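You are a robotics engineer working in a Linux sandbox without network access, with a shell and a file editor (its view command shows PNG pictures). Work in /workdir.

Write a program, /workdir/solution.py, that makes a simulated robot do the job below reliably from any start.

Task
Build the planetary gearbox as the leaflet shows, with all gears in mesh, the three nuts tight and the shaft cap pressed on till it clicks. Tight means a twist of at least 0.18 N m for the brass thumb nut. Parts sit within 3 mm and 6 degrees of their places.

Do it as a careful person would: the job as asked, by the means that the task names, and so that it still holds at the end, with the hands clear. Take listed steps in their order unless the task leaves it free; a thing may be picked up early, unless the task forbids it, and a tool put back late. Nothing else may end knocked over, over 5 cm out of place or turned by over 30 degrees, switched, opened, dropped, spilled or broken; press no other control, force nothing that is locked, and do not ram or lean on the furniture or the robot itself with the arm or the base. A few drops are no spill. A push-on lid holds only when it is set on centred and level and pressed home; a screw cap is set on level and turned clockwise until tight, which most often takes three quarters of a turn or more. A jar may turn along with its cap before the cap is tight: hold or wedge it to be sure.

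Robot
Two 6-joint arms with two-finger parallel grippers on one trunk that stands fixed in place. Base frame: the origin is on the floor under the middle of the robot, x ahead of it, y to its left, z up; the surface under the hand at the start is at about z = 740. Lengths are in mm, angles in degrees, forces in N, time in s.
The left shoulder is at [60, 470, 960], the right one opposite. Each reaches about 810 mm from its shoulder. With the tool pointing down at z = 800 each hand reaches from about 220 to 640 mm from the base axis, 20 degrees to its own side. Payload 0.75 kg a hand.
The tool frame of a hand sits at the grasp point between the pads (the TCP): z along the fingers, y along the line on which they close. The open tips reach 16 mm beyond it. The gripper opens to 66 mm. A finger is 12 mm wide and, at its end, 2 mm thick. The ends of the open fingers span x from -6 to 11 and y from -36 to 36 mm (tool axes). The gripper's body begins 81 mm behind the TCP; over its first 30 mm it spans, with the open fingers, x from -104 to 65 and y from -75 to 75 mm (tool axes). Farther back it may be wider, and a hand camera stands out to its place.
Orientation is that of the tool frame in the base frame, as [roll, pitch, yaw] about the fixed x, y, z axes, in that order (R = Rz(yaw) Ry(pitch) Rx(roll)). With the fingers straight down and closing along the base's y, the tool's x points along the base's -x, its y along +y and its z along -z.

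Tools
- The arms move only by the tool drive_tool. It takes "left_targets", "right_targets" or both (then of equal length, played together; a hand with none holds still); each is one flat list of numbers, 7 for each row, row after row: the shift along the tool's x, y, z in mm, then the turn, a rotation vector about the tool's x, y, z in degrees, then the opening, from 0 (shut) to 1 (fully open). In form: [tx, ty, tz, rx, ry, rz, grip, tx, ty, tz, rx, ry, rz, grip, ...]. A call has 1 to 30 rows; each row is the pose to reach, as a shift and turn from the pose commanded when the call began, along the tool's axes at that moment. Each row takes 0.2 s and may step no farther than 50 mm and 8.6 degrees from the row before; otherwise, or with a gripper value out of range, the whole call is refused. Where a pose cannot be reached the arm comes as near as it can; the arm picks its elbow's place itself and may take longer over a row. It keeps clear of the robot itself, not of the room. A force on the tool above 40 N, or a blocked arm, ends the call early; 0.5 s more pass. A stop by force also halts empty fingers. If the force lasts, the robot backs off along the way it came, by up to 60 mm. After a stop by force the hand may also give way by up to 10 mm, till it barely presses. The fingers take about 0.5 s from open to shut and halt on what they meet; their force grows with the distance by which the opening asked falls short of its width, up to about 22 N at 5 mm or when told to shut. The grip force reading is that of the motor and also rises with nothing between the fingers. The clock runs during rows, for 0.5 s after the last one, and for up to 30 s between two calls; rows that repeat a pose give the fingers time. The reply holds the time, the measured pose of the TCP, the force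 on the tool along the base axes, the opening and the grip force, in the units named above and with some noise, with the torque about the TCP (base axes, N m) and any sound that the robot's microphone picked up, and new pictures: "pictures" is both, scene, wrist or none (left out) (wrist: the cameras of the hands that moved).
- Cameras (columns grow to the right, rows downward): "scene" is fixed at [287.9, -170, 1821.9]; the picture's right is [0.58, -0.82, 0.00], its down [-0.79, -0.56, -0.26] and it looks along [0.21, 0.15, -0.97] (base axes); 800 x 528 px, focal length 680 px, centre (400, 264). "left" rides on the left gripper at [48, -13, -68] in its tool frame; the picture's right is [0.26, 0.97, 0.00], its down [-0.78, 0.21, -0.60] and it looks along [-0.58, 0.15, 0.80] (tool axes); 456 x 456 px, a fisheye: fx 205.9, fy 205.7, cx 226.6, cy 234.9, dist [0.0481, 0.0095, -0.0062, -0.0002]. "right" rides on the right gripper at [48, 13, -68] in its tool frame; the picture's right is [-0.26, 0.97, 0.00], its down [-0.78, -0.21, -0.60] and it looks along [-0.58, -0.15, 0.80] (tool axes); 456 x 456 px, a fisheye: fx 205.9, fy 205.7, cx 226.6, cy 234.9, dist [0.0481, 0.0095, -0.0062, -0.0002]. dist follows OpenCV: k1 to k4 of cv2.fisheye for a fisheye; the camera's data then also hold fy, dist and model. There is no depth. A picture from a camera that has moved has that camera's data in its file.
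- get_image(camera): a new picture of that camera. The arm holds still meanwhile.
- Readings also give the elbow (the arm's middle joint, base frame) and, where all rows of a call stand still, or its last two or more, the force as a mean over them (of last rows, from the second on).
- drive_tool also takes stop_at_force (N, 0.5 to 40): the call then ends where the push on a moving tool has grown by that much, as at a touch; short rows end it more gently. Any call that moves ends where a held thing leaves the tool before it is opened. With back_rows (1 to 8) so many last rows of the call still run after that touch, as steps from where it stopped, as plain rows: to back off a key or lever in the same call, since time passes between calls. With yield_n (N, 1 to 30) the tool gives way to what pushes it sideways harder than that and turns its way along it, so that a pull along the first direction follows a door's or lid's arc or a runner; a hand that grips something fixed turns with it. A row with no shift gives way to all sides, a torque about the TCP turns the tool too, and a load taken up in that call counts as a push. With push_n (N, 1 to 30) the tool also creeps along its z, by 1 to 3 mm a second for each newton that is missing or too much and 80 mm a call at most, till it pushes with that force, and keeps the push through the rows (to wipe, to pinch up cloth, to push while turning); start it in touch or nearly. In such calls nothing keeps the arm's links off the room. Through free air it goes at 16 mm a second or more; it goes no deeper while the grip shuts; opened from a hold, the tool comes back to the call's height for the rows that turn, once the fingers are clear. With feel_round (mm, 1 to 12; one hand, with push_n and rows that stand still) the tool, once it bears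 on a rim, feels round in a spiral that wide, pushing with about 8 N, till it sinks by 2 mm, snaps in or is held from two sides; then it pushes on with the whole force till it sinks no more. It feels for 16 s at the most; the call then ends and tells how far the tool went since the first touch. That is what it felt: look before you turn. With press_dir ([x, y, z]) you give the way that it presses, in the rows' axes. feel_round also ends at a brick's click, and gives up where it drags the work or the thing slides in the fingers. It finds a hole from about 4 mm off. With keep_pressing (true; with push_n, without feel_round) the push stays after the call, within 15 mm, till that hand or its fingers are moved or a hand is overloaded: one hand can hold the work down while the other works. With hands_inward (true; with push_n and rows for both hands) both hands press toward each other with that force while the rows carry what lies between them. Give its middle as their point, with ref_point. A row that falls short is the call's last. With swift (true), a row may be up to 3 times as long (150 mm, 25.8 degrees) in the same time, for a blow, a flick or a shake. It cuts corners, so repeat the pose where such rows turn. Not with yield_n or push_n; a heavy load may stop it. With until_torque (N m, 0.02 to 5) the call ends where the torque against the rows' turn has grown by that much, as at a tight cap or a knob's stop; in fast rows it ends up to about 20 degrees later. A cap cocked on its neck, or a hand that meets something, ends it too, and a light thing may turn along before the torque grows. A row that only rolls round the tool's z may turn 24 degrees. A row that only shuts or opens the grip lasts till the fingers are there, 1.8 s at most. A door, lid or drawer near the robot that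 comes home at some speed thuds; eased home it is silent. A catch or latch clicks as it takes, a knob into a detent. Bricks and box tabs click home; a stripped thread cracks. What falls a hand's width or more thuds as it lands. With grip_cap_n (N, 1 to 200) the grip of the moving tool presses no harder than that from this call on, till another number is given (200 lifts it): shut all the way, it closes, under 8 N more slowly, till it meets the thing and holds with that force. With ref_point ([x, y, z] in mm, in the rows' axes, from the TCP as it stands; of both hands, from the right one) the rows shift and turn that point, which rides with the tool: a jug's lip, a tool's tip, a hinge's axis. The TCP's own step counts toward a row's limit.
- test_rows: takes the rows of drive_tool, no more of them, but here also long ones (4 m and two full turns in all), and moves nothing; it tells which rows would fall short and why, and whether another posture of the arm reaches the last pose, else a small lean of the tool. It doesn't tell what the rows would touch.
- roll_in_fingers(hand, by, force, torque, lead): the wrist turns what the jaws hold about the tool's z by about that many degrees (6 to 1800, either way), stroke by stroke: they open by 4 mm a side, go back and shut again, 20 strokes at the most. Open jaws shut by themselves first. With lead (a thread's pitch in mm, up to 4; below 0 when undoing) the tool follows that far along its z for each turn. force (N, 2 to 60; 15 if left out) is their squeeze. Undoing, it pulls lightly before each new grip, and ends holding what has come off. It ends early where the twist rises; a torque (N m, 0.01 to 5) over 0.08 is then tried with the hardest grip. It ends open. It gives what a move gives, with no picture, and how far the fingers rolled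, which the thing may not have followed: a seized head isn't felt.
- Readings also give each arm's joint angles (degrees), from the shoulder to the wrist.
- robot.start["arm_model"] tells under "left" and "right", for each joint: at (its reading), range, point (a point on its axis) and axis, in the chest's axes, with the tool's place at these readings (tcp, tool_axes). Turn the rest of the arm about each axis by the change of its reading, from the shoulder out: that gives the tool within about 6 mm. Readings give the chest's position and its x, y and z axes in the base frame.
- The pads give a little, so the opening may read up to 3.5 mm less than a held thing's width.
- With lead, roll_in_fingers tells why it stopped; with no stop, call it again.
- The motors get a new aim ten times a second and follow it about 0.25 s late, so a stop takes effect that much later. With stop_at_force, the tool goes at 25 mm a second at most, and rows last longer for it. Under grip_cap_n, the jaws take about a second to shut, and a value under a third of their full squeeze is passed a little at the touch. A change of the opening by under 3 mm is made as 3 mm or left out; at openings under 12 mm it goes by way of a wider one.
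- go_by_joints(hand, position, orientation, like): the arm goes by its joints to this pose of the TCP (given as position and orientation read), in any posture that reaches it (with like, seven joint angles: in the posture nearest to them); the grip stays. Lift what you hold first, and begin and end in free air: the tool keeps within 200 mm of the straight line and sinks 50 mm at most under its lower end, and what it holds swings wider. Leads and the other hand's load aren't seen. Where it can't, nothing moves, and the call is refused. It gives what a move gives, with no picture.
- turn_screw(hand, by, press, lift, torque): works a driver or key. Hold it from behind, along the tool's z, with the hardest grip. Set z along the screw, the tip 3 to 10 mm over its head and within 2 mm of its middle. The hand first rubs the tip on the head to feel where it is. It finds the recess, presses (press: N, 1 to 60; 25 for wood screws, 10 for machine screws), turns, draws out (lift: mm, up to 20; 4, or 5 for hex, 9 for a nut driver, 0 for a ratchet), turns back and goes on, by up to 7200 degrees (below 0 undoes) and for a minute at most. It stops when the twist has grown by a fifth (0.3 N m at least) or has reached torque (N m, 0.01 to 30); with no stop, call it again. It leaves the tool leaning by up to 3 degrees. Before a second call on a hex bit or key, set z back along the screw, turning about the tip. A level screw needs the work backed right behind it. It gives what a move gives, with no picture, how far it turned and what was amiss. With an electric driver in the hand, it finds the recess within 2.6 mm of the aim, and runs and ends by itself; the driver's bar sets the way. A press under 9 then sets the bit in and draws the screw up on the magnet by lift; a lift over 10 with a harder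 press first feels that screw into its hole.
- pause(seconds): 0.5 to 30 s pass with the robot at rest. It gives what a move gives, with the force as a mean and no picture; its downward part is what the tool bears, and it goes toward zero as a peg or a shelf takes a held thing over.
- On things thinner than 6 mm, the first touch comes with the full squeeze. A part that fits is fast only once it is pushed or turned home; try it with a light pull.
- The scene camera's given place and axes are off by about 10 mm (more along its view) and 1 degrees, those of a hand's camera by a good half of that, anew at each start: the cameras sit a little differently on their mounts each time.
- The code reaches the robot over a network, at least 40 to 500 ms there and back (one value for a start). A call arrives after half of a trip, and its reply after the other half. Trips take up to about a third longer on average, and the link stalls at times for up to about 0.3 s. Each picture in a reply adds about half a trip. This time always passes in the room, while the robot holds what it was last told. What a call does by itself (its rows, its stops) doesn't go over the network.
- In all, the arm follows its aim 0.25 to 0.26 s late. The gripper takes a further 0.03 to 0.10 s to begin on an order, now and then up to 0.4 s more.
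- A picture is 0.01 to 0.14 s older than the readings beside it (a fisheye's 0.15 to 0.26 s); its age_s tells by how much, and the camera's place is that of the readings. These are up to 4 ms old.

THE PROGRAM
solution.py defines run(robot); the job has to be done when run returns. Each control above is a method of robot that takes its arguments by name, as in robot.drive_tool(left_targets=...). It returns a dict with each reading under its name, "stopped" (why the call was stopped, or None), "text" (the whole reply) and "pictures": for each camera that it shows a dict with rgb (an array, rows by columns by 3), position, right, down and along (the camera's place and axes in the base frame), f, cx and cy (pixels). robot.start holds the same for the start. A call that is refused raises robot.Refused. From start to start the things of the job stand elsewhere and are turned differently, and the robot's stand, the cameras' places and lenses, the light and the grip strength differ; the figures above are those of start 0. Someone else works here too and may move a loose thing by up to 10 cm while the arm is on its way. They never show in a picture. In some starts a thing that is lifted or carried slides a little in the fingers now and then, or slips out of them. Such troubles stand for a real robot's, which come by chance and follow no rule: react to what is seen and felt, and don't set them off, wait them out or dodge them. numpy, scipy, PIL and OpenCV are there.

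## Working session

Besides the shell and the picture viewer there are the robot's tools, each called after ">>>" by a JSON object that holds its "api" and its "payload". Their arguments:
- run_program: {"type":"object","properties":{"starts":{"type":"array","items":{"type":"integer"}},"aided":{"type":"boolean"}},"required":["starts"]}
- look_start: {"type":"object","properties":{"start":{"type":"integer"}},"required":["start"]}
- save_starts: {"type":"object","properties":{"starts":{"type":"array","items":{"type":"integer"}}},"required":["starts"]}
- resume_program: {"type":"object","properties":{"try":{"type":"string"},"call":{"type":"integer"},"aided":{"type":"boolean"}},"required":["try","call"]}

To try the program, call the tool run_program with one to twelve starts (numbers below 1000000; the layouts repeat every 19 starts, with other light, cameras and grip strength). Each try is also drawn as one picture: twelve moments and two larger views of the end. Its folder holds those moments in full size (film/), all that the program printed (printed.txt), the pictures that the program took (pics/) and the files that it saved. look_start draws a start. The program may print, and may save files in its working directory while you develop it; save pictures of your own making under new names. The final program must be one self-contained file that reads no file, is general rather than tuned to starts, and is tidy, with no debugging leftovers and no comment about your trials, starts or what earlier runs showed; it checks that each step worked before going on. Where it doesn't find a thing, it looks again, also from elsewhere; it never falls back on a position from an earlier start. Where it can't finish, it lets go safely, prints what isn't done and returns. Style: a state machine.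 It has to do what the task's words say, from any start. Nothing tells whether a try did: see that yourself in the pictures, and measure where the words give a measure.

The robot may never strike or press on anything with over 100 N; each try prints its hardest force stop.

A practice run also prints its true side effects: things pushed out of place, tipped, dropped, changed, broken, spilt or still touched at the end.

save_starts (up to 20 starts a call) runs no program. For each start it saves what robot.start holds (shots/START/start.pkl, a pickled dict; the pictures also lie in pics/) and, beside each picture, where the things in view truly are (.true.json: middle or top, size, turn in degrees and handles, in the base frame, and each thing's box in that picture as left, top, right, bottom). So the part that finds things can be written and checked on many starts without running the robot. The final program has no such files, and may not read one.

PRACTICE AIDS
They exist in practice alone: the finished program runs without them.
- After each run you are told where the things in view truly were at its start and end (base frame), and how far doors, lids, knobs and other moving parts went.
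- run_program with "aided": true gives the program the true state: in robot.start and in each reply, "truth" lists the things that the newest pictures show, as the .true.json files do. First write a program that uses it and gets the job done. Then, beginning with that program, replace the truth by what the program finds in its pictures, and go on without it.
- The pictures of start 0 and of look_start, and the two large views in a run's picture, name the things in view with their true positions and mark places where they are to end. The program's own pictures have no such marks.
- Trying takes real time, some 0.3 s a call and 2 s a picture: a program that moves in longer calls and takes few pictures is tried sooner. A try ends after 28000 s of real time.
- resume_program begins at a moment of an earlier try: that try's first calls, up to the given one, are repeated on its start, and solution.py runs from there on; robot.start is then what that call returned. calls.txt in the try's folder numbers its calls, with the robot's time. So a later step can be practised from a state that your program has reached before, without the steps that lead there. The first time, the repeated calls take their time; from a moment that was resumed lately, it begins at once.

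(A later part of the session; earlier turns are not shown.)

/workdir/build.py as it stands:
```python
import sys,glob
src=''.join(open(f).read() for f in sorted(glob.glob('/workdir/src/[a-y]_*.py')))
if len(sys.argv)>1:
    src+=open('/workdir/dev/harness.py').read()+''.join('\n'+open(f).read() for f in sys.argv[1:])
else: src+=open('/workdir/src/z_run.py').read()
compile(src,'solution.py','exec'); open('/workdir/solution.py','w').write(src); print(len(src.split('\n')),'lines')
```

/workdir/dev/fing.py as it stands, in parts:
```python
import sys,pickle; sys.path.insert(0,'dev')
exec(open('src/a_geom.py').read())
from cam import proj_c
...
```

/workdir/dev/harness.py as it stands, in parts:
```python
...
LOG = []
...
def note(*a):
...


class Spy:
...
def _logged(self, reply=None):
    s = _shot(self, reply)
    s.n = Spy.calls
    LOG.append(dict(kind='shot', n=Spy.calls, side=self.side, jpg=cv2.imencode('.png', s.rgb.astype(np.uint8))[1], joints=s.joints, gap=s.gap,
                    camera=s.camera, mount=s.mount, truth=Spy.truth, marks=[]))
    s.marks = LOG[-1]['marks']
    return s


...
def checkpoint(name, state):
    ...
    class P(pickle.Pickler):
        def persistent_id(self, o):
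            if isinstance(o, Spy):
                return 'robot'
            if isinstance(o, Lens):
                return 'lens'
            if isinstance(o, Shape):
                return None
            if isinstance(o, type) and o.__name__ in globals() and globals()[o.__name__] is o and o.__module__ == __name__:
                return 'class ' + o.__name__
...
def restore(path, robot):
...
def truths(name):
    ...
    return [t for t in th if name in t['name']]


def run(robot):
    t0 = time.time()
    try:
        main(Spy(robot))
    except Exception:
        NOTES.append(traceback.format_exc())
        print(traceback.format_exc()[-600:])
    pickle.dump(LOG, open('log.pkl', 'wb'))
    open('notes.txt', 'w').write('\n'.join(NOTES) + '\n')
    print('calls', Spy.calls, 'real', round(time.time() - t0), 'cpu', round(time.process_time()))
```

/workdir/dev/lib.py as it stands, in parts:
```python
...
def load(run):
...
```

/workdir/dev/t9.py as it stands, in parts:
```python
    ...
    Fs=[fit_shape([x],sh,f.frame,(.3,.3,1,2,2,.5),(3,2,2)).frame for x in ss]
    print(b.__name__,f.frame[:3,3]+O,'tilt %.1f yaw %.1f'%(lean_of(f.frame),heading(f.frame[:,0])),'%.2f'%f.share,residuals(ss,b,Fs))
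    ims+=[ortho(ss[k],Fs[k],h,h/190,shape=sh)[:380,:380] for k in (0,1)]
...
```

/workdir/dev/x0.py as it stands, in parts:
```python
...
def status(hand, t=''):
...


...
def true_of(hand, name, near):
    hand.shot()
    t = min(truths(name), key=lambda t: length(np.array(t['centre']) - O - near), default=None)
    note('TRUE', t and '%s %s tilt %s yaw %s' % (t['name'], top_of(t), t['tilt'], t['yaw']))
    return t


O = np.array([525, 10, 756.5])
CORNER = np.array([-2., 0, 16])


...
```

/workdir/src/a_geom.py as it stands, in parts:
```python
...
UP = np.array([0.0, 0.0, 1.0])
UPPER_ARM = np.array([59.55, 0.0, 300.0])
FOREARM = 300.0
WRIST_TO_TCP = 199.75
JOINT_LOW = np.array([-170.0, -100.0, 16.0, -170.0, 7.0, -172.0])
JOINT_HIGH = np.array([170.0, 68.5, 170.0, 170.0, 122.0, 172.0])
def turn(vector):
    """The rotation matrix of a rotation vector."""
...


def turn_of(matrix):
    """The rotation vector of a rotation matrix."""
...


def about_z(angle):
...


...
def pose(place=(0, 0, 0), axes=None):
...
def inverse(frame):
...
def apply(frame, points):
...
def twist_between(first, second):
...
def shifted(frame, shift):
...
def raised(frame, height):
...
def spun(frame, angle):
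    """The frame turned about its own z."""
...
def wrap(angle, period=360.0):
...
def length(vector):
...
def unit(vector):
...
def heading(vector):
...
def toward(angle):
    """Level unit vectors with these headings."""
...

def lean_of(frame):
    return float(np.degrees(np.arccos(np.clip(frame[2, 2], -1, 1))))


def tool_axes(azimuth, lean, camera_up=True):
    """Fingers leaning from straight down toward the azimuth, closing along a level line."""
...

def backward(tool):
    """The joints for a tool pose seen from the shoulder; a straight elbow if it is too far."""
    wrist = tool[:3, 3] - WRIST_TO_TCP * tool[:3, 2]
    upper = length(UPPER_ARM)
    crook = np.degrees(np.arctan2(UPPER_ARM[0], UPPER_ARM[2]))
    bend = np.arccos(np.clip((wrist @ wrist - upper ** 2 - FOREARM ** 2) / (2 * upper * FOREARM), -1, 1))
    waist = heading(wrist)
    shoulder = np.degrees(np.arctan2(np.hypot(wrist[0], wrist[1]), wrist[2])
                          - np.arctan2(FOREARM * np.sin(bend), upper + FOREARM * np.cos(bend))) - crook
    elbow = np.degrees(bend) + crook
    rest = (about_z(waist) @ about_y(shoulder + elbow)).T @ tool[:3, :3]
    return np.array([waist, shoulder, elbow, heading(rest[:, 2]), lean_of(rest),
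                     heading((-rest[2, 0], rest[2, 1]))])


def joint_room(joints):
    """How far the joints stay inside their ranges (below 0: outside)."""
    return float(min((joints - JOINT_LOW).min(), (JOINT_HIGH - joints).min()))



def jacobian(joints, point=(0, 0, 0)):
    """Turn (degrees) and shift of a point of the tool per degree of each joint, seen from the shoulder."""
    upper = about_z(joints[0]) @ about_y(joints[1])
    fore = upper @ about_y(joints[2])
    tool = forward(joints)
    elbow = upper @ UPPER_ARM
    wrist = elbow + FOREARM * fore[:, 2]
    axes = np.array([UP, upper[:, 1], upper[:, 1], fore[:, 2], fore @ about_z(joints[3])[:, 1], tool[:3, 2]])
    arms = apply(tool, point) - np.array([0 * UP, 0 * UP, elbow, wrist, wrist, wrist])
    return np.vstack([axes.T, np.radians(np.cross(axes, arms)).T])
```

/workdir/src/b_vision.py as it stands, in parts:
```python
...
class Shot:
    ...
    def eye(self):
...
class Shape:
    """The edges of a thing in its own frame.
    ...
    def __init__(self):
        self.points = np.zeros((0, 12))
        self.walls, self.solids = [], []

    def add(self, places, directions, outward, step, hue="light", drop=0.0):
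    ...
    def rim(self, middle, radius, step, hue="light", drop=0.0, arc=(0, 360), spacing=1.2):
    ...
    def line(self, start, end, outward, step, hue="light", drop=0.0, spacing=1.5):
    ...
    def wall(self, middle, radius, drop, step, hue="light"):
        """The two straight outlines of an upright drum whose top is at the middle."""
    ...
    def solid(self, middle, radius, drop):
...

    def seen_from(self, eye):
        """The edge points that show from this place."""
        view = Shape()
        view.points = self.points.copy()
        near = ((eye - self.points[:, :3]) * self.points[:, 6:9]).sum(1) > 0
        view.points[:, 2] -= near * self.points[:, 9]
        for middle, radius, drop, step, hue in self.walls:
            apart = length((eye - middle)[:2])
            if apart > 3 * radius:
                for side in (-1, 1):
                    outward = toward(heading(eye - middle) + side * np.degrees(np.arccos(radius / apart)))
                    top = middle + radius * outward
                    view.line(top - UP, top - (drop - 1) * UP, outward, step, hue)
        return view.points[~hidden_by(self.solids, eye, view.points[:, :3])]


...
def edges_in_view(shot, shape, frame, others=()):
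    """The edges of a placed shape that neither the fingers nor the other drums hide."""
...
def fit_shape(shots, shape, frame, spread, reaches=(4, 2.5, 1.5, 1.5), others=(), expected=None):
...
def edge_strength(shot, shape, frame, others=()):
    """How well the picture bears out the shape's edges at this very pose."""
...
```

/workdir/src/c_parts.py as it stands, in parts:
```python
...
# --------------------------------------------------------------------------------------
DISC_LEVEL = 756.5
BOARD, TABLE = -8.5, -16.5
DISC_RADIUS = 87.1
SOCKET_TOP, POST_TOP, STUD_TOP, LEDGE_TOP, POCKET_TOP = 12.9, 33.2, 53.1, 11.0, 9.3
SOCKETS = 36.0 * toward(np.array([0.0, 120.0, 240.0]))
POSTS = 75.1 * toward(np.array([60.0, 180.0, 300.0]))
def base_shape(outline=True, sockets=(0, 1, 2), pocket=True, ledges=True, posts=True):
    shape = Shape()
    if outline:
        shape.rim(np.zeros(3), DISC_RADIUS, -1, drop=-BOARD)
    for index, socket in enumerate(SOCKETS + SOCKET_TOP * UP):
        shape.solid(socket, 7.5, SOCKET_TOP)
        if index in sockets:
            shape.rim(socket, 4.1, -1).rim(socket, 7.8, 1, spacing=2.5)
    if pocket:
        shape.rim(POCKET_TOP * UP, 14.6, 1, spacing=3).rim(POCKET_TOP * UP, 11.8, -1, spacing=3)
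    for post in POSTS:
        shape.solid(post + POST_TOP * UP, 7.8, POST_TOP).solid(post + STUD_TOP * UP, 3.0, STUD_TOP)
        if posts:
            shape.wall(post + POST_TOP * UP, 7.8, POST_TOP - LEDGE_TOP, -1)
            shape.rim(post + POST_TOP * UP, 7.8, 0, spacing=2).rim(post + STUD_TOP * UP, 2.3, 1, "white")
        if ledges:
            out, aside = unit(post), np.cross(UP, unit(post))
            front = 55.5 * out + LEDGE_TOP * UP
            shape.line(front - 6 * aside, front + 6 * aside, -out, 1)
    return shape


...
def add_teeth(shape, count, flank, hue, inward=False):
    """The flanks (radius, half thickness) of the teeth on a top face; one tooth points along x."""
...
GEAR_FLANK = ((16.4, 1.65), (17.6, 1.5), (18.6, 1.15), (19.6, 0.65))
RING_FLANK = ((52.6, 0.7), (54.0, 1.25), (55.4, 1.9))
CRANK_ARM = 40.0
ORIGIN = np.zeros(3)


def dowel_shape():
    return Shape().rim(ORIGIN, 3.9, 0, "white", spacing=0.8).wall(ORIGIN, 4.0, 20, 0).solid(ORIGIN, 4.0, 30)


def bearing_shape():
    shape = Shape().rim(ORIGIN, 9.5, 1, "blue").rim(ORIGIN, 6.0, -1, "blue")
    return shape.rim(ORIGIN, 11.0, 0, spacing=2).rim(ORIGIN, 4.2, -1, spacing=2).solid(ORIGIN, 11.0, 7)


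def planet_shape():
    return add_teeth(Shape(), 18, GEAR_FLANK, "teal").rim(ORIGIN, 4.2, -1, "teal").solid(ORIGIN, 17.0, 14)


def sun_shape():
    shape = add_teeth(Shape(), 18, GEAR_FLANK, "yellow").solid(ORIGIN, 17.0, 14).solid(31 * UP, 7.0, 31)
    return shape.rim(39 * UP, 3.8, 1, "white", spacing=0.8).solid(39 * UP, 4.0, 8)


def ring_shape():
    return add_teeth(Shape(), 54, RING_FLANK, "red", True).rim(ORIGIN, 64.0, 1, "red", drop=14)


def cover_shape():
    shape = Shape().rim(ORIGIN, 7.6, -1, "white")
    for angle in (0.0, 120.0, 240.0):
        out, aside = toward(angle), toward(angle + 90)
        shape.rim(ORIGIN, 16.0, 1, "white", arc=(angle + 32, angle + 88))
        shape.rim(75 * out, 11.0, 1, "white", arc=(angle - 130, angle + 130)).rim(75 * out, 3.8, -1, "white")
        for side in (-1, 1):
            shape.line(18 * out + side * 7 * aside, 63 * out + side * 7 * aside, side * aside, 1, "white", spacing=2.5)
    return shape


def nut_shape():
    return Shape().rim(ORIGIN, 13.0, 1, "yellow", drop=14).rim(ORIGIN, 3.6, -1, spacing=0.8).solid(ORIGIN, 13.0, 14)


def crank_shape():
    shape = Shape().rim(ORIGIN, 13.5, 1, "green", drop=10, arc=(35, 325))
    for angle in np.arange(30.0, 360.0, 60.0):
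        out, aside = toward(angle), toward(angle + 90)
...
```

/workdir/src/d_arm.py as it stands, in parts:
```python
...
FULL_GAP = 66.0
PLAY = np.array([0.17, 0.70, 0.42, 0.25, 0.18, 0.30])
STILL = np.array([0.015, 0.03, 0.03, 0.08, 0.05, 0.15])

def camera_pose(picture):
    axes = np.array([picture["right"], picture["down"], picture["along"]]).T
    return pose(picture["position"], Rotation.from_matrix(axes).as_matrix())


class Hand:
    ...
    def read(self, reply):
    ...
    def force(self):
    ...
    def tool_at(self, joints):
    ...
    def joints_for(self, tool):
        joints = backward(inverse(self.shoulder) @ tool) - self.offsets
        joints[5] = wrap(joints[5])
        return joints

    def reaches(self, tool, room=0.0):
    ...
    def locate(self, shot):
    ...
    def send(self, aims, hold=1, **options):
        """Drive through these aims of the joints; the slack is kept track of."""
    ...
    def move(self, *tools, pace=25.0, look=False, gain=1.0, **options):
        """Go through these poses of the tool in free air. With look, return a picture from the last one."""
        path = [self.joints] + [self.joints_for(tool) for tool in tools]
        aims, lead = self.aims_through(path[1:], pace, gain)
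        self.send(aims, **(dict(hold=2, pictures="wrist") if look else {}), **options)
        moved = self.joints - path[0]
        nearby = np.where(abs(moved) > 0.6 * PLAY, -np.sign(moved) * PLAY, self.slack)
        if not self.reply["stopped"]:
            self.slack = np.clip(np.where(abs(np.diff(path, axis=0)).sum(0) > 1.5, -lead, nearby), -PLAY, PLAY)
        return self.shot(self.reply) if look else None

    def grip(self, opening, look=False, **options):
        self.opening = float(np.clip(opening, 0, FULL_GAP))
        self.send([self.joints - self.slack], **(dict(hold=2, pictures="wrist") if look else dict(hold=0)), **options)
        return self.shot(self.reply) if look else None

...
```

View /workdir/v/a.png

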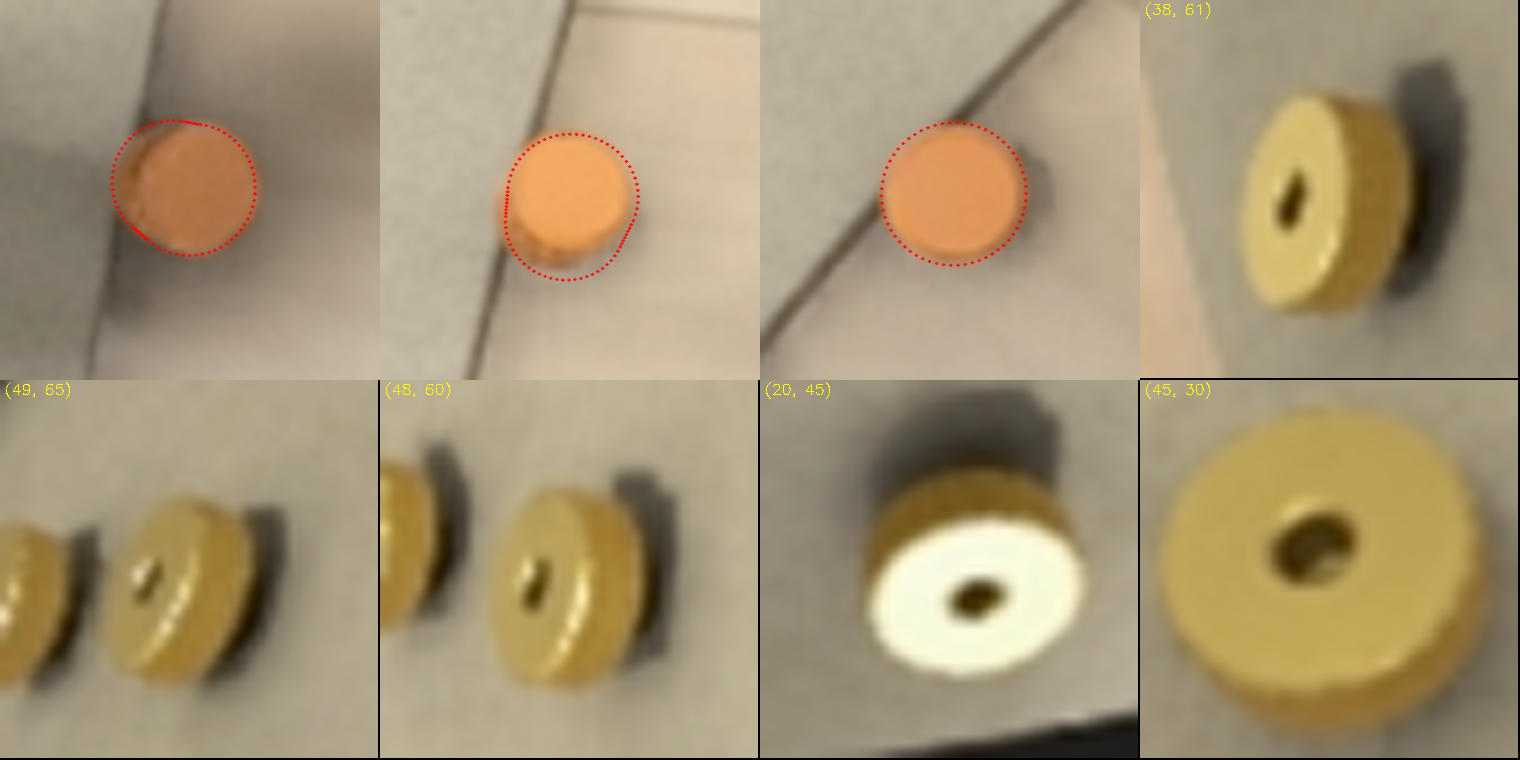

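```bash
cd /workdir; python3 - <<'E'
import re
p='src/a_geom.py'; s=open(p).read()
a=s.index('def backward'); b=s.index('def jacobian')
s=s[:a]+'''def backward(tool):
    """The joints for tool poses seen from the shoulder; a straight elbow where it is too far."""
    x, y, z = np.moveaxis(tool[..., :3, 3] - WRIST_TO_TCP * tool[..., :3, 2], -1, 0)
    upper, crook = length(UPPER_ARM), np.arctan2(UPPER_ARM[0], UPPER_ARM[2])
    bend = np.arccos(np.clip((x * x + y * y + z * z - upper ** 2 - FOREARM ** 2) / (2 * upper * FOREARM), -1, 1))
    waist = np.arctan2(y, x)
    shoulder = np.arctan2(np.hypot(x, y), z) - np.arctan2(FOREARM * np.sin(bend), upper + FOREARM * np.cos(bend)) - crook
    pitch = (shoulder + bend + crook)[..., None]
    out = np.cos(waist)[..., None] * tool[..., 0, :3] + np.sin(waist)[..., None] * tool[..., 1, :3]
    aside = np.cos(waist)[..., None] * tool[..., 1, :3] - np.sin(waist)[..., None] * tool[..., 0, :3]
    across = np.cos(pitch) * out - np.sin(pitch) * tool[..., 2, :3]
    along = np.sin(pitch) * out + np.cos(pitch) * tool[..., 2, :3]
    return np.degrees(np.stack([waist, shoulder, bend + crook, np.arctan2(aside[..., 2], across[..., 2]),
                                np.arccos(np.clip(along[..., 2], -1, 1)), np.arctan2(along[..., 1], -along[..., 0])], -1))


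def joint_room(joints):
    """How far the joints stay inside their ranges (below 0: outside)."""
    return np.minimum(joints - JOINT_LOW, JOINT_HIGH - joints).min(-1)


'''+s[b:]
s=s.replace('''def lean_of(frame):''','''def levelled(frame):
    """The frame stood upright."""
    return pose(frame[:3, 3], turn(unit(np.cross(frame[:3, 2], UP)) * lean_of(frame)) @ frame[:3, :3])


def yaw_of(frame):
    return heading(levelled(frame)[:, 0])


def lean_of(frame):''')
open(p,'w').write(s)

p='src/b_vision.py'; s=open(p).read()
s=s.replace('''        self.walls, self.solids = [], []
''','''        self.walls, self.solids, self.bulk = [], [], []
''')
s=s.replace('''    def seen_from(self, eye):''','''    def bulge(self, middles, radius):
        """Drums with their tops at these middles, which the gripper has to keep clear of."""
        self.bulk += [(*middle, radius) for middle in np.atleast_2d(middles)]
        return self

    def seen_from(self, eye):''')
open(p,'w').write(s)

p='src/c_parts.py'; s=open(p).read()
s=s.replace('''    shape = Shape()
    if outline:''','''    shape = Shape().bulge(ORIGIN, DISC_RADIUS).bulge(SOCKETS + 15 * UP, 8).bulge(POCKET_TOP * UP, 15)
    shape.bulge(POSTS + POST_TOP * UP, 8).bulge(POSTS + STUD_TOP * UP, 3).bulge(0.83 * POSTS + 15 * UP, 10)
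    if outline:''')
s=s.replace("ORIGIN = np.zeros(3)\n","").replace("DISC_LEVEL = 756.5","ORIGIN = np.zeros(3)\nDISC_LEVEL = 756.5")
a=s.index('def dowel_shape')
s=s[:a]+'''def dowel_shape():
    return Shape().rim(ORIGIN, 3.7, 0, "white", spacing=0.8).solid(ORIGIN, 4.0, 30).bulge(ORIGIN, 4.0)


def bearing_shape():
    shape = Shape().rim(ORIGIN, 9.5, 1, "blue").rim(ORIGIN, 6.0, -1, "blue")
    return shape.rim(ORIGIN, 9.5, -1).rim(ORIGIN, 6.0, 1).solid(ORIGIN, 11.0, 7).bulge(ORIGIN, 11.0)


def planet_shape():
    shape = add_teeth(Shape(), 18, GEAR_FLANK, "teal").rim(ORIGIN, 4.2, -1, "teal")
    return shape.solid(ORIGIN, 17.0, 14).bulge(ORIGIN, 20.0)


def sun_shape():
    shape = add_teeth(Shape(), 18, GEAR_FLANK, "yellow").solid(ORIGIN, 17.0, 14).solid(31 * UP, 7.0, 31)
    shape.rim(39 * UP, 3.7, 1, "blue", spacing=0.8).solid(39 * UP, 4.0, 8)
    return shape.bulge(ORIGIN, 20.0).bulge(31 * UP, 7.0).bulge(39 * UP, 4.0)


def ring_shape():
    shape = add_teeth(Shape(), 54, RING_FLANK, "red", True).rim(ORIGIN, 64.0, 1, "red", drop=14)
    return shape.bulge(58.2 * toward(np.arange(0.0, 360.0, 10.0)), 6.0)


def cover_shape():
    shape = Shape().rim(ORIGIN, 7.6, -1, "white").bulge(ORIGIN, 17.0)
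    for angle in (0.0, 120.0, 240.0):
        out, aside = toward(angle), toward(angle + 90)
        shape.rim(ORIGIN, 17.0, 1, "white", arc=(angle + 34, angle + 86))
        shape.rim(75 * out, 11.0, 1, "white", arc=(angle - 125, angle + 125)).rim(75 * out, 3.6, -1, "white")
        shape.bulge(np.arange(20, 70, 9)[:, None] * out, 8.0).bulge(75 * out, 11.0)
        for side in (-1, 1):
            shape.line(18 * out + side * 8 * aside, 63 * out + side * 8 * aside, side * aside, 1, "white", spacing=2.5)
    return shape


def nut_shape():
    shape = Shape().rim(ORIGIN, 13.0, 1, "yellow", drop=8.7).rim(ORIGIN, 3.35, -1, spacing=0.8)
    return shape.solid(ORIGIN, 13.0, 9).bulge(ORIGIN, 13.0)


def crank_shape():
    shape = Shape().rim(ORIGIN, 13.0, 1, "green", drop=8, arc=(35, 325)).bulge(ORIGIN, 13.0)
    for angle in np.arange(30.0, 360.0, 60.0):
        out, aside = toward(angle), toward(angle + 90)
        shape.line(6.1 * out - 2.4 * aside, 6.1 * out + 2.4 * aside, out, -1, "green", spacing=1.1)
    for side in (-1, 1):
        shape.line((15, 7 * side, 0), (31, 7 * side, 0), (0, side, 0), 1, "green", drop=8)
    handle = np.array([CRANK_ARM, 0.0, 26.0])
    shape.rim(handle, 6.9, -1, drop=25).wall(handle, 6.9, 20, -1).solid(handle, 6.9, 26)
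    return shape.bulge(handle, 7.0).bulge([(18, 0, 0), (28, 0, 0)], 7.0)


def cap_shape():
    shape = Shape().rim(ORIGIN, 9.2, 1, "red", drop=14, spacing=1.0).wall(ORIGIN, 9.2, 14, 1, "red")
    return shape.solid(ORIGIN, 9.2, 15).bulge(ORIGIN, 9.5)


class Hold:
    """Where on a part the corner of the fingers goes, which way they point, and the width between them."""

    def __init__(self, point, azimuth, width, cost=0.0):
        self.point, self.azimuth, self.width, self.cost = np.array(point, float), azimuth, width, cost

    def tool(self, lean):
        """The tool's pose in the frame of the part."""
        axes = tool_axes(self.azimuth, lean)
        return pose(self.point + toward(self.azimuth) - axes @ CORNER, axes)


class Kind:
    """A sort of part: how far it reaches below its frame, and after what turn it looks the same (0: any)."""

    def __init__(self, name, shape, depth, period, holds):
        self.name, self.shape, self.depth, self.period, self.holds = name, shape, depth, period, holds
        bulk = np.array(shape.bulk)
        self.radius = float((np.hypot(bulk[:, 0], bulk[:, 1]) + bulk[:, 3]).max())


def all_round(point, width, cost=lambda azimuth: 0.0):
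    return [Hold(point, azimuth, width, cost(azimuth)) for azimuth in np.arange(0.0, 360.0, 5.0)]


CORNER = np.array([-2.0, 0.0, 16.0])
BASE_SHAPE = base_shape()
DOWEL = Kind("dowel", dowel_shape(), 30, 0, all_round(-14 * UP, 8))
BEARING = Kind("bearing", bearing_shape(), 7, 0, all_round(-4 * UP, 22))
SUN = Kind("sun gear", sun_shape(), 22, 20, all_round(5 * UP, 14))
PLANET = Kind("planet gear", planet_shape(), 14, 20, all_round(-5.5 * UP, 39.5, lambda azimuth: abs(wrap(azimuth, 20)) / 8))
RING = Kind("ring gear", ring_shape(), 14, 360 / 54, [Hold(58.2 * toward(angle) - 7 * UP, angle + side, 12)
                                                      for angle in np.arange(0.5, 54) * 360 / 54 for side in (-90, 90)])
COVER = Kind("cover", cover_shape(), 10, 120, [Hold(32 * toward(angle) - 6 * UP, angle + side, 16)
                                               for angle in (0.0, 120.0, 240.0) for side in (0, 180)])
NUT = Kind("nut", nut_shape(), 14, 0, all_round(-6.5 * UP, 26))
CRANK = Kind("crank", crank_shape(), 8.5, 360, [hold for hold in all_round(-5.5 * UP, 26) if abs(wrap(hold.azimuth, 180)) < 42]
             + all_round((CRANK_ARM, 0, 12), 14, lambda azimuth: 3.0))
CAP = Kind("cap", cap_shape(), 15, 0, all_round(-8 * UP, 19))


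class Part:
    def __init__(self, kind, frame):
        self.kind, self.frame, self.seat = kind, frame, None

    @property
    def place(self):
        return self.frame[:3, 3]


def placed_bulk(shape, frame):
    """The drums (x, y, top, radius) that a placed shape fills."""
    bulk = np.array(shape.bulk)
    middles = apply(frame, bulk[:, :3])
    return np.c_[middles[:, :2], middles[:, 2] + bulk[:, 3] * np.sin(np.radians(lean_of(frame))), bulk[:, 3]]


def placed_solids(shape, frame):
    """The drums (x, y, low, high, radius) with which a placed shape hides what lies behind it."""
    return [(*apply(frame, (x, y, high))[:2], frame[2, 3] + low, frame[2, 3] + high, radius)
            for x, y, low, high, radius in shape.solids]
'''
open(p,'w').write(s)

p='src/d_arm.py'; s=open(p).read()
s=s.replace('''PLAY = np.array([0.17, 0.70, 0.42, 0.25, 0.18, 0.30])''','''PLAY = np.array([0.20, 0.72, 0.36, 0.20, 0.16, 0.28])''')
s=s.replace('''def camera_pose(picture):''','''JOINT_SETS = [np.flatnonzero([mask >> joint & 1 for joint in range(6)]) for mask in range(1, 64)]


def gripper_points(gap):
    """Points on the fingers, then on the underside of the gripper's body, in the tool frame."""
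    sections = np.array([(-2, 8, 0, 2, 16), (-22, 18, 5, 25, -36), (-27, 28, 6, 31, -50), (-34, 28, 8, 30, -72)], float)
    depths = np.r_[16:-36:-3.5, -36:-73:-6]
    points = []
    for low, high, inner, outer, z in zip(*(np.interp(-depths, -sections[:, 4], column) for column in sections.T)):
        for x, y in ((low, inner), (low, (inner + outer) / 2), (low, outer), ((low + high) / 2, outer), (high, inner), (high, outer)):
            points += [(x, y + gap / 2, z), (x, -y - gap / 2, z)]
    body = [(x, y, z) for x, z in ((-104, -96), (-92, -90), (-78, -84), (-60, -81), (-45, -81), (-96, -112), (-86, -128))
            for y in (-22, -11, 0, 11, 22)]
    body += [(x, y, -81) for x in (-30, 10) for y in range(-75, 76, 10)] + [(65, y, -81) for y in (-30, -15, 0, 15, 30)]
    return np.array(points, float), np.array(body, float)


def clearance(points, drums):
    """How near the points come to drums (x, y, top, radius) that stand on the table."""
    aside = np.hypot(points[:, :1] - drums[:, 0], points[:, 1:2] - drums[:, 1]) - drums[:, 3]
    above = points[:, 2:] - drums[:, 2]
    return float(np.where((aside > 0) & (above > 0), np.hypot(aside, above), np.maximum(aside, above)).min())


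def camera_pose(picture):''')
s=s.replace('''        joints[5] = wrap(joints[5])
        return joints
''','''        joints[..., 5] = wrap(joints[..., 5])
        return joints

    def strain(self, tools):
        """How ill these poses of the tool suit the arm; infinite where it cannot take them."""
        joints = self.joints_for(tools)
        room = joint_room(joints)
        strain = (np.maximum(45 - joints[..., 2], 0) / 14) ** 2 + (np.maximum(28 - joints[..., 4], 0) / 8) ** 2
        strain += (np.maximum(9 - room, 0) / 4) ** 2 + (np.maximum(abs(joints[..., 3]) - 50, 0) / 30) ** 2
        return np.where(room > 1.5, strain, np.inf)
''')
s=s.replace('''        path = [self.joints] + [self.joints_for(tool) for tool in tools]
''','''        path = [self.joints] + [np.clip(self.joints_for(tool), JOINT_LOW, JOINT_HIGH) for tool in tools]
''')
s=s.replace('''    def grip(self, opening''','''    def travel(self, goal, height, look=False):
        """Rise till all of the gripper is above this height, cross over and come down to the goal."""
        points = np.vstack(gripper_points(self.opening))
        for extra in range(0, 300, 15):
            ends = [raised(tool, max(0.0, height + extra - apply(tool, points)[:, 2].min())) for tool in (self.tool, goal)]
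            path = np.linspace(*np.clip(self.joints_for(np.array(ends)), JOINT_LOW, JOINT_HIGH), 16)
            if min(apply(self.tool_at(joints), points)[:, 2].min() for joints in path) > height - 6:
                break
        rises = [raised(tool, rise) for tool, end, order in ((self.tool, ends[0], 1), (goal, ends[1], -1))
                 for rise in np.linspace(0, end[2, 3] - tool[2, 3], 3)[::order]]
        return self.move(*rises[1:], pace=40, look=look)

    def creep(self, twist, point, weights, look=False):
        """One small step: turn and shift a point of the tool, by those joints that do it most exactly."""
        slopes = np.kron(np.eye(2), self.shoulder[:3, :3]) @ jacobian(self.joints + self.offsets, point) * weights[:, None]
        effect, best = np.linalg.norm(slopes, axis=0), (length(twist * weights) ** 2, np.zeros(6))
        for chosen in JOINT_SETS:
            columns, step = slopes[:, chosen], np.zeros(6)
            step[chosen] = np.linalg.solve(columns.T @ columns + np.diag(0.002 * effect[chosen] ** 2 + 0.02),
                                           columns.T @ (twist * weights))
            doubt = np.where(step != 0, 0.07 * abs(self.slack + np.sign(step) * PLAY) * effect, 0)
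            cost = length(slopes @ step - twist * weights) ** 2 + doubt @ doubt + 0.02 * step @ step
            best = min(best, (cost, step), key=lambda pair: pair[0])
        step, before = best[1], self.joints
        lead = np.where(step != 0, step + 0.9 * (np.sign(step) * PLAY + self.slack), 0) - self.slack
        self.send([before + lead], **(dict(hold=2, pictures="wrist") if look else {}))
        moved = self.joints - before
        self.slack = np.where(abs(moved) > 1.5 * STILL, -np.sign(moved) * PLAY, np.clip(self.slack, -PLAY, PLAY))
        return self.shot(self.reply) if look else None

    def grip(self, opening''')
open(p,'w').write(s)
E
cat > src/e_plan.py <<'E'


# --------------------------------------------------------------------------------------
# Choosing the hand and the hold with which a part is taken and set down
# --------------------------------------------------------------------------------------
LEANS = (22, 28, 33, 37, 41, 44, 47, 50)
TAKING_ROOM, LEAVING_ROOM = 14.0, 7.0


class Carry:
    """A way to carry a part: the hand, its hold, the tool in the part's frame and where the part is to go."""

    def __init__(self, hand, hold, tool, goal, cost):
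        self.hand, self.hold, self.tool, self.goal, self.cost = hand, hold, tool, goal, cost


def crowding(tool, gap, drums, floor):
    """What it costs that the gripper comes this near to the drums and the floor."""
    fingers, body = (apply(tool, points) for points in gripper_at(round(gap)))
    drums = drums[np.linalg.norm(drums[:, :2] - tool[:2, 3], axis=1) < 200 + drums[:, 3]]
    room = min(fingers[:, 2].min() - floor + 5, body[:, 2].min() - BOARD - 2)
    if len(drums):
        room = min(room, clearance(fingers, drums), clearance(body, drums) - 3)
    return np.inf if room < 1.0 else 8.0 / room


gripper_at = functools.lru_cache(None)(gripper_points)


def lowest_point(kind, frame):
    return frame[2, 3] - kind.depth * frame[2, 2] - kind.radius * np.sin(np.radians(lean_of(frame)))


def ways_to_take(hand, kind, frame, drums):
    """(cost, hold, tool in the part's frame) for all ways in which this hand can take a part, the best first."""
    ways, floor = [], min(BOARD, lowest_point(kind, frame))
    drums = np.vstack([drums, placed_bulk(kind.shape, frame)])
    for lean in LEANS:
        tools = np.array([hold.tool(lean) for hold in kind.holds])
        costs = hand.strain(frame @ tools) + ((lean - 36) / 12) ** 2
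        sides = np.sign(hand.joints_for(frame @ tools)[:, 5])
        kept = {}
        for index in np.argsort(costs)[:np.isfinite(costs).sum()]:
            hold, tool = kind.holds[index], frame @ tools[index]
            group = sides[index], round(hold.azimuth % kind.period if kind.period else 0), hold.width
            if len(kept.get(group, ())) < 1 or kept[group][0] > costs[index] + hold.cost + 0.6:
                cost = costs[index] + hold.cost + crowding(tool, hold.width + TAKING_ROOM, drums, floor) + awkward_view(tool)
                if cost < kept.get(group, (np.inf,))[0]:
                    kept[group] = cost, hold, tools[index]
        ways += kept.values()
    return sorted(ways, key=lambda way: way[0])


def awkward_view(tool):
    """What it costs that the camera is not above the fingers."""
    return (max(0.0, 0.25 - tool[2, 0]) * 4) ** 2


def way_to_leave(hand, hold, tool, goals, drums, side, limit=np.inf):
    """The cost and the goal at which a part in this hold is best let go."""
    tools = goals @ tool
    costs = hand.strain(tools) + 2.5 * (np.sign(hand.joints_for(tools)[:, 5]) != side)
    best = limit, None
    for index in np.argsort(costs):
        if costs[index] + 0.3 >= best[0]:
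            break
        cost = costs[index] + crowding(tools[index], hold.width + LEAVING_ROOM, drums, TABLE)
        if cost < best[0]:
            best = cost, goals[index]
    return best


def plan_carry(hands, kind, frame, goals, drums, limit=np.inf):
    """The best way to bring a part from its frame to one of the goals, or None."""
    best = None
    for hand in hands:
        for cost, hold, tool in ways_to_take(hand, kind, frame, drums):
            if cost >= limit:
                break
            rest, goal = way_to_leave(hand, hold, tool, goals, drums, np.sign(hand.joints_for(frame @ tool)[5]), limit - cost)
            if goal is not None:
                best, limit = Carry(hand, hold, tool, goal, cost + rest), cost + rest
    return best


def turned_goals(frame, period):
    """All poses in which a part that looks the same after this turn fills the frame."""
    return np.array([spun(frame, angle) for angle in np.arange(0.0, 359.0, period or 4.0)])
E
sed -i '1i import functools\n' src/a_geom.py
cat > dev/x1.py <<'E'
def seen_level(kind, frame):
    return frame


class Job:
    def __init__(self, hands):
        self.hands, self.base, self.parts, self.holders = hands, np.eye(4), [], np.zeros((0, 4))

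    def drums(self, but=None):
        return np.vstack([placed_bulk(BASE_SHAPE, self.base), self.holders]
                         + [placed_bulk(p.kind.shape, p.frame) for p in self.parts if p is not but])

    def solids(self, but=None):
        return [d for p in self.parts if p is not but for d in placed_solids(p.kind.shape, p.frame)]

    def seated(self, kind):
        return [p for p in self.parts if p.kind is kind and p.seat is not None]

    def anchor(self, shot, reaches=(6, 4, 2.5, 1.5, 1.5)):
        early = not self.seated(PLANET)
        shape = base_shape(sockets=[k for k in range(3) if k not in [p.seat for p in self.seated(DOWEL)]], pocket=not self.seated(SUN),
                           ledges=not self.seated(RING))
        f = fit_shape([shot], shape, self.base, (.3, .3, 2, 3, 3, 2), reaches, self.solids())
        shot.marks.append((shape, f.frame, self.solids()))
        note('base', twist_between(np.eye(4), f.frame), f.share, f.count)
        if f.share > .4:
            move = f.frame @ inverse(self.base)
            for p in self.parts:
                if p.seat is not None:
                    p.frame = move @ p.frame
            self.base = f.frame

    def refit(self, shots, part, spread, reaches=(4, 2.5, 1.5, 1.5), frame=None, tag=''):
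        f = fit_shape(shots, part.kind.shape, part.frame if frame is None else frame, spread, reaches,
                      self.solids(part) + placed_solids(BASE_SHAPE, self.base))
        for s in shots:
            s.marks.append((part.kind.shape, f.frame))
        note(tag, part.kind.name, f.frame[:3, 3], 'tilt', turn_of(f.frame @ inverse(levelled(f.frame)))[:2], 'yaw %.1f' % yaw_of(f.frame), '%.2f' % f.share, f.count)
        return f

    def inspect(self, hand, part, tool):
        hand.opening = 66
        back = -unit(tool[:3, 2] * (1, 1, 0))
        up = 14 + max(b[2] for b in part.kind.shape.bulk) + part.frame[2, 3] - apply(tool, CORNER)[2] + part.kind.radius * np.sin(np.radians(lean_of(part.frame)))
        first = hand.travel(shifted(tool, (up + 25) * UP + 55 * back), self.safe(), look=True)
        second = hand.move(raised(tool, up + 8), look=True)
        kind = part.kind
        best = max(((edge_strength(second, kind.shape, F), k, F) for k, F in enumerate(
            spun(shifted(part.frame, (x, y, 0)), a) for x in (-4, -2, 0, 2, 4) for y in (-4, -2, 0, 2, 4)
            for a in (np.arange(0, kind.period, kind.period / 6) if 0 < kind.period < 60 else (0,)))))[2]
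        tilt = 0.01 if kind is DOWEL else 5
        f = fit_shape([second], kind.shape, best, (tilt, tilt, 5, 4, 4, 1.5), (4, 3, 2, 1.5))
        f = self.refit([first, second], part, (tilt, tilt, 5, 4, 4, 3), (4, 3, 2, 1.5), f.frame, 'inspect')
        if lean_of(f.frame) < 4 and kind is not RING:
            f = self.refit([first, second], part, (.01, .01, 5, 4, 4, 3), (2, 1.5), levelled(f.frame), 'level')
        part.frame = f.frame

    def safe(self):
        return max(self.drums()[:, 2]) + 22

    def fetch(self, part, goals):
        t = time.process_time()
        carry = plan_carry(self.hands, part.kind, part.frame, goals, self.drums(part))
        hand = carry.hand
        self.inspect(hand, part, part.frame @ carry.tool)
        carry = plan_carry([hand], part.kind, part.frame, goals, self.drums(part))
        goal = part.frame @ carry.tool
        note('carry', hand.side, carry.cost, 'lean', 180 - lean_of(carry.tool), 'az', heading(goal[:, 2]), heading((carry.goal @ carry.tool)[:, 2]),
             hand.joints_for(goal).round(), hand.joints_for(carry.goal @ carry.tool).round(), 'cpu', time.process_time() - t)
        hand.opening = min(66, carry.hold.width + TAKING_ROOM)
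        up = hand.tool[2, 3] - goal[2, 3]
        if length(twist_between(goal, hand.tool)[:3]) > 25:
            hand.travel(raised(goal, up), self.safe())
        else:
            hand.move(raised(goal, up))
        shot = hand.move(raised(goal, 12), pace=12, look=True)
        part.frame = self.refit([shot], part, (.01, .01, 2, 2, 2, .3), tag='near').frame
        goal = part.frame @ carry.tool
        hand.move(raised(goal, 4), pace=12)
        for _ in range(5):
            miss = twist_between(hand.tool @ pose(CORNER), goal @ pose(CORNER))
            if length(miss[3:5]) < 0.9 and abs(miss[5]) < 0.6:
                break
            hand.creep(miss, CORNER, np.array([.4, .4, .4, 1, 1, 1]))
        note('at grasp', miss, _)
        held = inverse(hand.tool) @ part.frame
        hand.grip(0, look=True)
        status(hand, 'gripped')
        shift = twist_between(pose(CORNER) , inverse(hand.tool) @ part.frame @ carry.tool @ pose(CORNER))
        held = inverse(hand.tool) @ part.frame
        held[1, 3] -= apply(held, carry.hold.point)[1]
        hand.move(raised(hand.tool, 8), raised(hand.tool, 25), pace=8)
        shot = hand.move(raised(hand.tool, 20), look=True)
        carry.held = held
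        self.see_held(shot, part, carry)
        return carry

    def see_held(self, shot, part, carry):
        tilt = 0.01 if part.kind is DOWEL else 1.5
        f = self.refit([shot], part, (tilt, tilt, 4, 2, 2, .1 if part.kind is DOWEL else 1), frame=shot.tool @ carry.held, tag='held')
        if f.share > .4:
            carry.held = inverse(shot.tool) @ f.frame
            part.frame = f.frame
        note('   in hand', twist_between(np.eye(4), carry.tool @ carry.held))

    def lower(self, part, carry, goal, rim, free, verbose=True, limit=4.0):
        hand, kind = carry.hand, part.kind
        foot = pose(-kind.depth * UP)
        spin = max(.3, np.radians(kind.radius)) if kind.period else .1
        weights = np.array([max(.35, np.radians(kind.radius))] * 2 + [spin, 1, 1, .6])
        owed = waited = 0
        for count in range(45):
            miss = twist_between(hand.tool @ carry.held @ foot, goal @ foot)
            rise, off = -miss[5], length(miss[3:5])
            if verbose:
                note('   rise %.1f' % rise, 'miss', miss[3:5], miss[:3], 'owed %.1f' % owed, 'F', hand.force.round())
            if rise <= free or owed > limit or hand.reply['stopped']:
                break
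            if rise > rim + 2.6:
                down = min(5, max(1.2, rise - rim - 2.2))
            elif rise > rim - 2:
                waited = waited + 1 if off > .45 and waited < 3 else 0
                down = 0 if waited else 1.2
            else:
                down, miss[3:5] = min(3, rise - free + .4), 0.5 * miss[3:5]
            miss[5] = -down
            before = apply(hand.tool @ carry.held, foot[:3, 3])[2]
            hand.creep(miss, apply(carry.held, foot[:3, 3]), weights)
            owed = max(0, owed + down - (before - apply(hand.tool @ carry.held, foot[:3, 3])[2]))
        part.frame = hand.tool @ carry.held
        note('lowered to %.1f' % rise, 'steps', count)
        return rise

    def bring(self, part, carry, target, rim):
        """target() gives the seat's frame; hover over it"""
        hand = carry.hand
        def goal():
            seat = target()
            return min(turned_goals(seat, part.kind.period), key=lambda g: length(turn_of(g[:3, :3].T @ carry.goal[:3, :3])))
        tool = goal() @ inverse(carry.held)
        shot = hand.travel(shifted(tool, (rim + 30) * UP - 25 * unit(tool[:3, 2] * (1, 1, 0))), self.safe() + part.kind.depth, look=True)
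        self.see_held(shot, part, carry)
        self.anchor(shot, (10, 7, 4, 2.5, 1.5, 1.5))
        for p in self.parts:
            if p.seat is not None and p.kind in (DOWEL, SUN, PLANET):
                p.frame = self.refit([shot], p, (.01, .01, 4, 1, 1, .01), tag='seated').frame
        hand.move(raised(goal() @ inverse(carry.held), rim + 18))
        shot = hand.move(raised(goal() @ inverse(carry.held), rim + 7), pace=10, look=True)
        self.see_held(shot, part, carry)
        self.anchor(shot)
        return goal()

    def let_go(self, part, carry):
        hand = carry.hand
        hand.grip(carry.hold.width + LEAVING_ROOM, look=True)
        hand.move(raised(hand.tool, 10), raised(hand.tool, 25), pace=10)
        hand.opening = 66
        shots = []
        for shift in (20 * UP, 5 * UP - 55 * unit(hand.tool[:3, 2] * (1, 1, 0))):
            shot = hand.move(shifted(hand.tool, shift), look=True)
            old = self.base
            self.anchor(shot)
            for s in shots:
                s.locate(self.base @ inverse(old) @ s.camera, s.mount)
            shots.append(shot)
        return shots


def truth_parts(job, start):
    import json, glob
    kinds = {'dowel': DOWEL, 'bearing': BEARING, 'sun': SUN, 'planet': PLANET, 'ring': RING, 'cover': COVER, 'nut': NUT, 'crank': CRANK}
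    for t in json.load(open('/workdir/dev/parts%d.json' % start)):
        job.parts.append(Part(globals()[t[0]], pose(np.array(t[1]) - O, turn(t[3] if len(t) > 3 else (0, 0, 0)) @ about_z(t[2]))))
    job.holders = np.array([(*p.place[:2], min(p.place[2] - p.kind.depth + 8, 10), 8) for p in job.parts if p.kind in (DOWEL, BEARING, SUN)])


def nearest(job, kind):
    return min((p for p in job.parts if p.kind is kind and p.seat is None), key=lambda p: length(p.place))


def do(job, kind, seat, target, rim, free, part=None):
    part = part or nearest(job, kind)
    note('=====', kind.name, seat)
    carry = job.fetch(part, turned_goals(raised(target(), free), kind.period))
    job.holders = job.holders[np.linalg.norm(job.holders[:, :2] - part.place[:2], axis=1) > -1]
    goal = job.bring(part, carry, target, rim)
    job.carry = carry
    checkpoint(f'{kind.name[:4]}{seat}_hover', job)
    finish(job, part, carry, seat, goal, rim, free)


def finish(job, part, carry, seat, goal, rim, free):
    kind = part.kind
    for attempt in range(4):
        rise = job.lower(part, carry, goal, rim, free)
        shot = carry.hand.shot()
        job.see_held(shot, part, carry)
        job.anchor(shot)
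        true_of(carry.hand, kind.name, goal[:3, 3])
        if rise < free + 1.5:
            break
        carry.hand.move(raised(goal @ inverse(carry.held), rim + 7), pace=10)
    part.seat, part.frame = seat, goal
    shots = job.let_go(part, carry)
    part.frame = job.refit(shots, part, (.01, .01, 4, 1, 1, 2) if kind is DOWEL else (2, 2, 4, 1, 1, 2), tag='result').frame
    true_of(carry.hand, kind.name, goal[:3, 3])
    checkpoint(f'{kind.name[:4]}{seat}', job)


def over(job, kind, seat, z):
    p = [p for p in job.seated(kind) if p.seat == seat][0]
    top = apply(inverse(job.base), p.place)
    return job.base @ pose((top[0], top[1], z))
E
cat > dev/parts0.json <<'E'
[["DOWEL",[430,150,778],0],["DOWEL",[488,150,778],0],["DOWEL",[546,150,778],0],
["BEARING",[510,220,761],0],["BEARING",[510,280,761],0],["BEARING",[510,340,761],0],["BEARING",[510,400,761],0],
["SUN",[640,210,771],-90],["PLANET",[440,395,766],-90],["PLANET",[445,207,762],-16],["PLANET",[374,145,760],53,[0,-17,0]],
["RING",[645,360,767],148],["COVER",[620,-320,766],60],["CRANK",[686,-104,756.5],92],
["NUT",[435,-140,765],0],["NUT",[435,-205,765],0],["NUT",[396,-279,762],0],["CAP",[438,-443,758],0,[28,0,0]]]
E
cat > dev/x2.py <<'E'
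def main(robot):
    job = Job(restore('/workdir/runs/008_start0/cp_cal.pkl', robot)['hands'])
    truth_parts(job, 0)
    for k in range(3):
        do(job, DOWEL, k, lambda: job.base @ pose(SOCKETS[k] + 33.4 * UP), 11.6, 2)
    for k in range(3):
        do(job, BEARING, k, lambda: over(job, DOWEL, k, 22.3), 18.1, 8)
E
python3 - <<'E'
import re
p='/workdir/dev/x0.py'; s=open(p).read()
s=s.replace("CORNER = np.array([-2., 0, 16])\n","").replace("t = min(truths(name), key","t = min(truths(name.split()[0] if name!='ring gear' else name), key")
open(p,'w').write(s)
p='/workdir/dev/harness.py'; s=open(p).read()
s=s.replace("""            if isinstance(o, Shape):
                return None
""","""            if isinstance(o, Kind):
                return 'class ' + [k for k, v in globals().items() if v is o][0]
""")
s=s.replace("""    pickle.dump(LOG, open('log.pkl', 'wb'))""","""    for e in LOG:
        if e['kind'] == 'shot':
            e['marks'] = [apply(m[1], edges_in_view(e['shot'], *m)[:, :3]) if isinstance(m, tuple) else m for m in e['marks']]
            del e['shot']
    pickle.dump(LOG, open('log.pkl', 'wb'))""")
s=s.replace("truth=Spy.truth, marks=[]))","truth=Spy.truth, marks=[], shot=s))")
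open(p,'w').write(s)
E
python3 build.py dev/x0.py dev/x1.py dev/x2.py; cat > dev/t1.py <<'E'
import sys,pickle
exec(open('/workdir/solution.py').read())
job=Job(restore('/workdir/runs/008_start0/cp_cal.pkl',None)['hands']); truth_parts(job,0)
for kind,T in [(DOWEL,pose(SOCKETS[k]+35*UP)) for k in range(3)]+[(BEARING,pose(SOCKETS[k]+30*UP)) for k in range(3)]+[(SUN,pose(30*UP))]+[(PLANET,pose(SOCKETS[k]+34*UP)) for k in range(3)]+[(RING,pose(34*UP)),(COVER,pose(44*UP,about_z(60)))]+[(NUT,pose(POSTS[k]+62*UP)) for k in range(3)]+[(CRANK,pose(60*UP)),(CAP,pose(75*UP))]:
    t=time.time(); p=nearest(job,kind); c=plan_carry(job.hands,kind,p.frame,turned_goals(T,kind.period),job.drums(p))
    if c is None: print(kind.name,'none'); continue
    print(kind.name,c.hand.side,'%.1f lean %.0f az %.0f %.0f'%(c.cost,180-lean_of(c.tool),heading((p.frame@c.tool)[:,2]),heading((c.goal@c.tool)[:,2])),c.hand.joints_for(p.frame@c.tool).round(),c.hand.joints_for(c.goal@c.tool).round(),'%.2fs'%(time.time()-t))
    p.frame=c.goal; p.seat=0
E
python3 dev/t1.py
```

```text
1451 lines
dowel left 2.5 lean 37 az 25 -27 [-46.  53.  68.  49.  56.  87.] [-47.  59.  53.  24.  35. 150.] 0.12s
dowel left 2.5 lean 37 az -90 -90 [-26.  44.  87. -48.  47. -75.] [-35.  54.  62. -38.  51. -97.] 0.13s
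dowel left 2.5 lean 37 az 60 -28 [-56.  53.  67.  38.  80.  55.] [-53.  56.  60.  31.  34. 140.] 0.12s
bearing left 1.9 lean 37 az 50 -30 [-44.  50.  75.  46.  65.  67.] [-47.  58.  54.  21.  34. 156.] 0.13s
bearing left 1.9 lean 37 az -115 -95 [-10.  51.  73. -33.  73. -53.] [-35.  56.  58. -37.  56. -94.] 0.16s
bearing left 1.9 lean 37 az 100 -28 [-30.  56.  63.  32.  88.  46.] [-53.  55.  60.  31.  35. 140.] 0.17s
sun gear left 2.2 lean 37 az -70 -60 [ -16.   58.   54.  -36.   53. -101.] [ -42.   51.   65.  -20.   31. -140.] 0.11s
planet gear left 2.9 lean 37 az 89 -20 [-56.  56.  62.  23.  91.   5.] [-49.  60.  50.  30.  41. 140.] 0.14s
planet gear left 1.9 lean 33 az -96 -60 [-22.  38. 100. -45.  46. -65.] [ -41.   47.   74.  -19.   31. -140.] 0.12s
planet gear left 5.8 lean 44 az -125 -95 [  4.  46.  87. -28.  82. -31.] [-38.  65.  43. -42.  57. -97.] 0.18s
ring gear left 4.5 lean 28 az 55 -13 [-20.  48.  75.  38.  55.  89.] [-46.  52.  62.  25.  45. 139.] 0.23s
cover right 2.7 lean 37 az 60 60 [ 8. 50. 75. 48. 39. 95.] [ 44.  59.  50.  17.  34. 155.] 0.02s
nut right 3.4 lean 47 az 125 53 [24. 52. 78. 49. 69. 53.] [ 46.  63.  44.  11.  25. 166.] 0.20s
nut right 1.8 lean 37 az -65 -1 [ 50.  47.  82. -35.  70. -46.] [ 62.  50.  63. -41.  53. -95.] 0.15s
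nut right 1.8 lean 37 az 135 91 [13. 39. 99. 34. 65. 38.] [ 30.  58.  47.  37.  59. 105.] 0.11s
crank none
cap right 2.2 lean 37 az -90 22 [  9.  28. 114. -14.  39. -68.] [  52.   50.   61.  -29.   37. -131.] 0.09s
```

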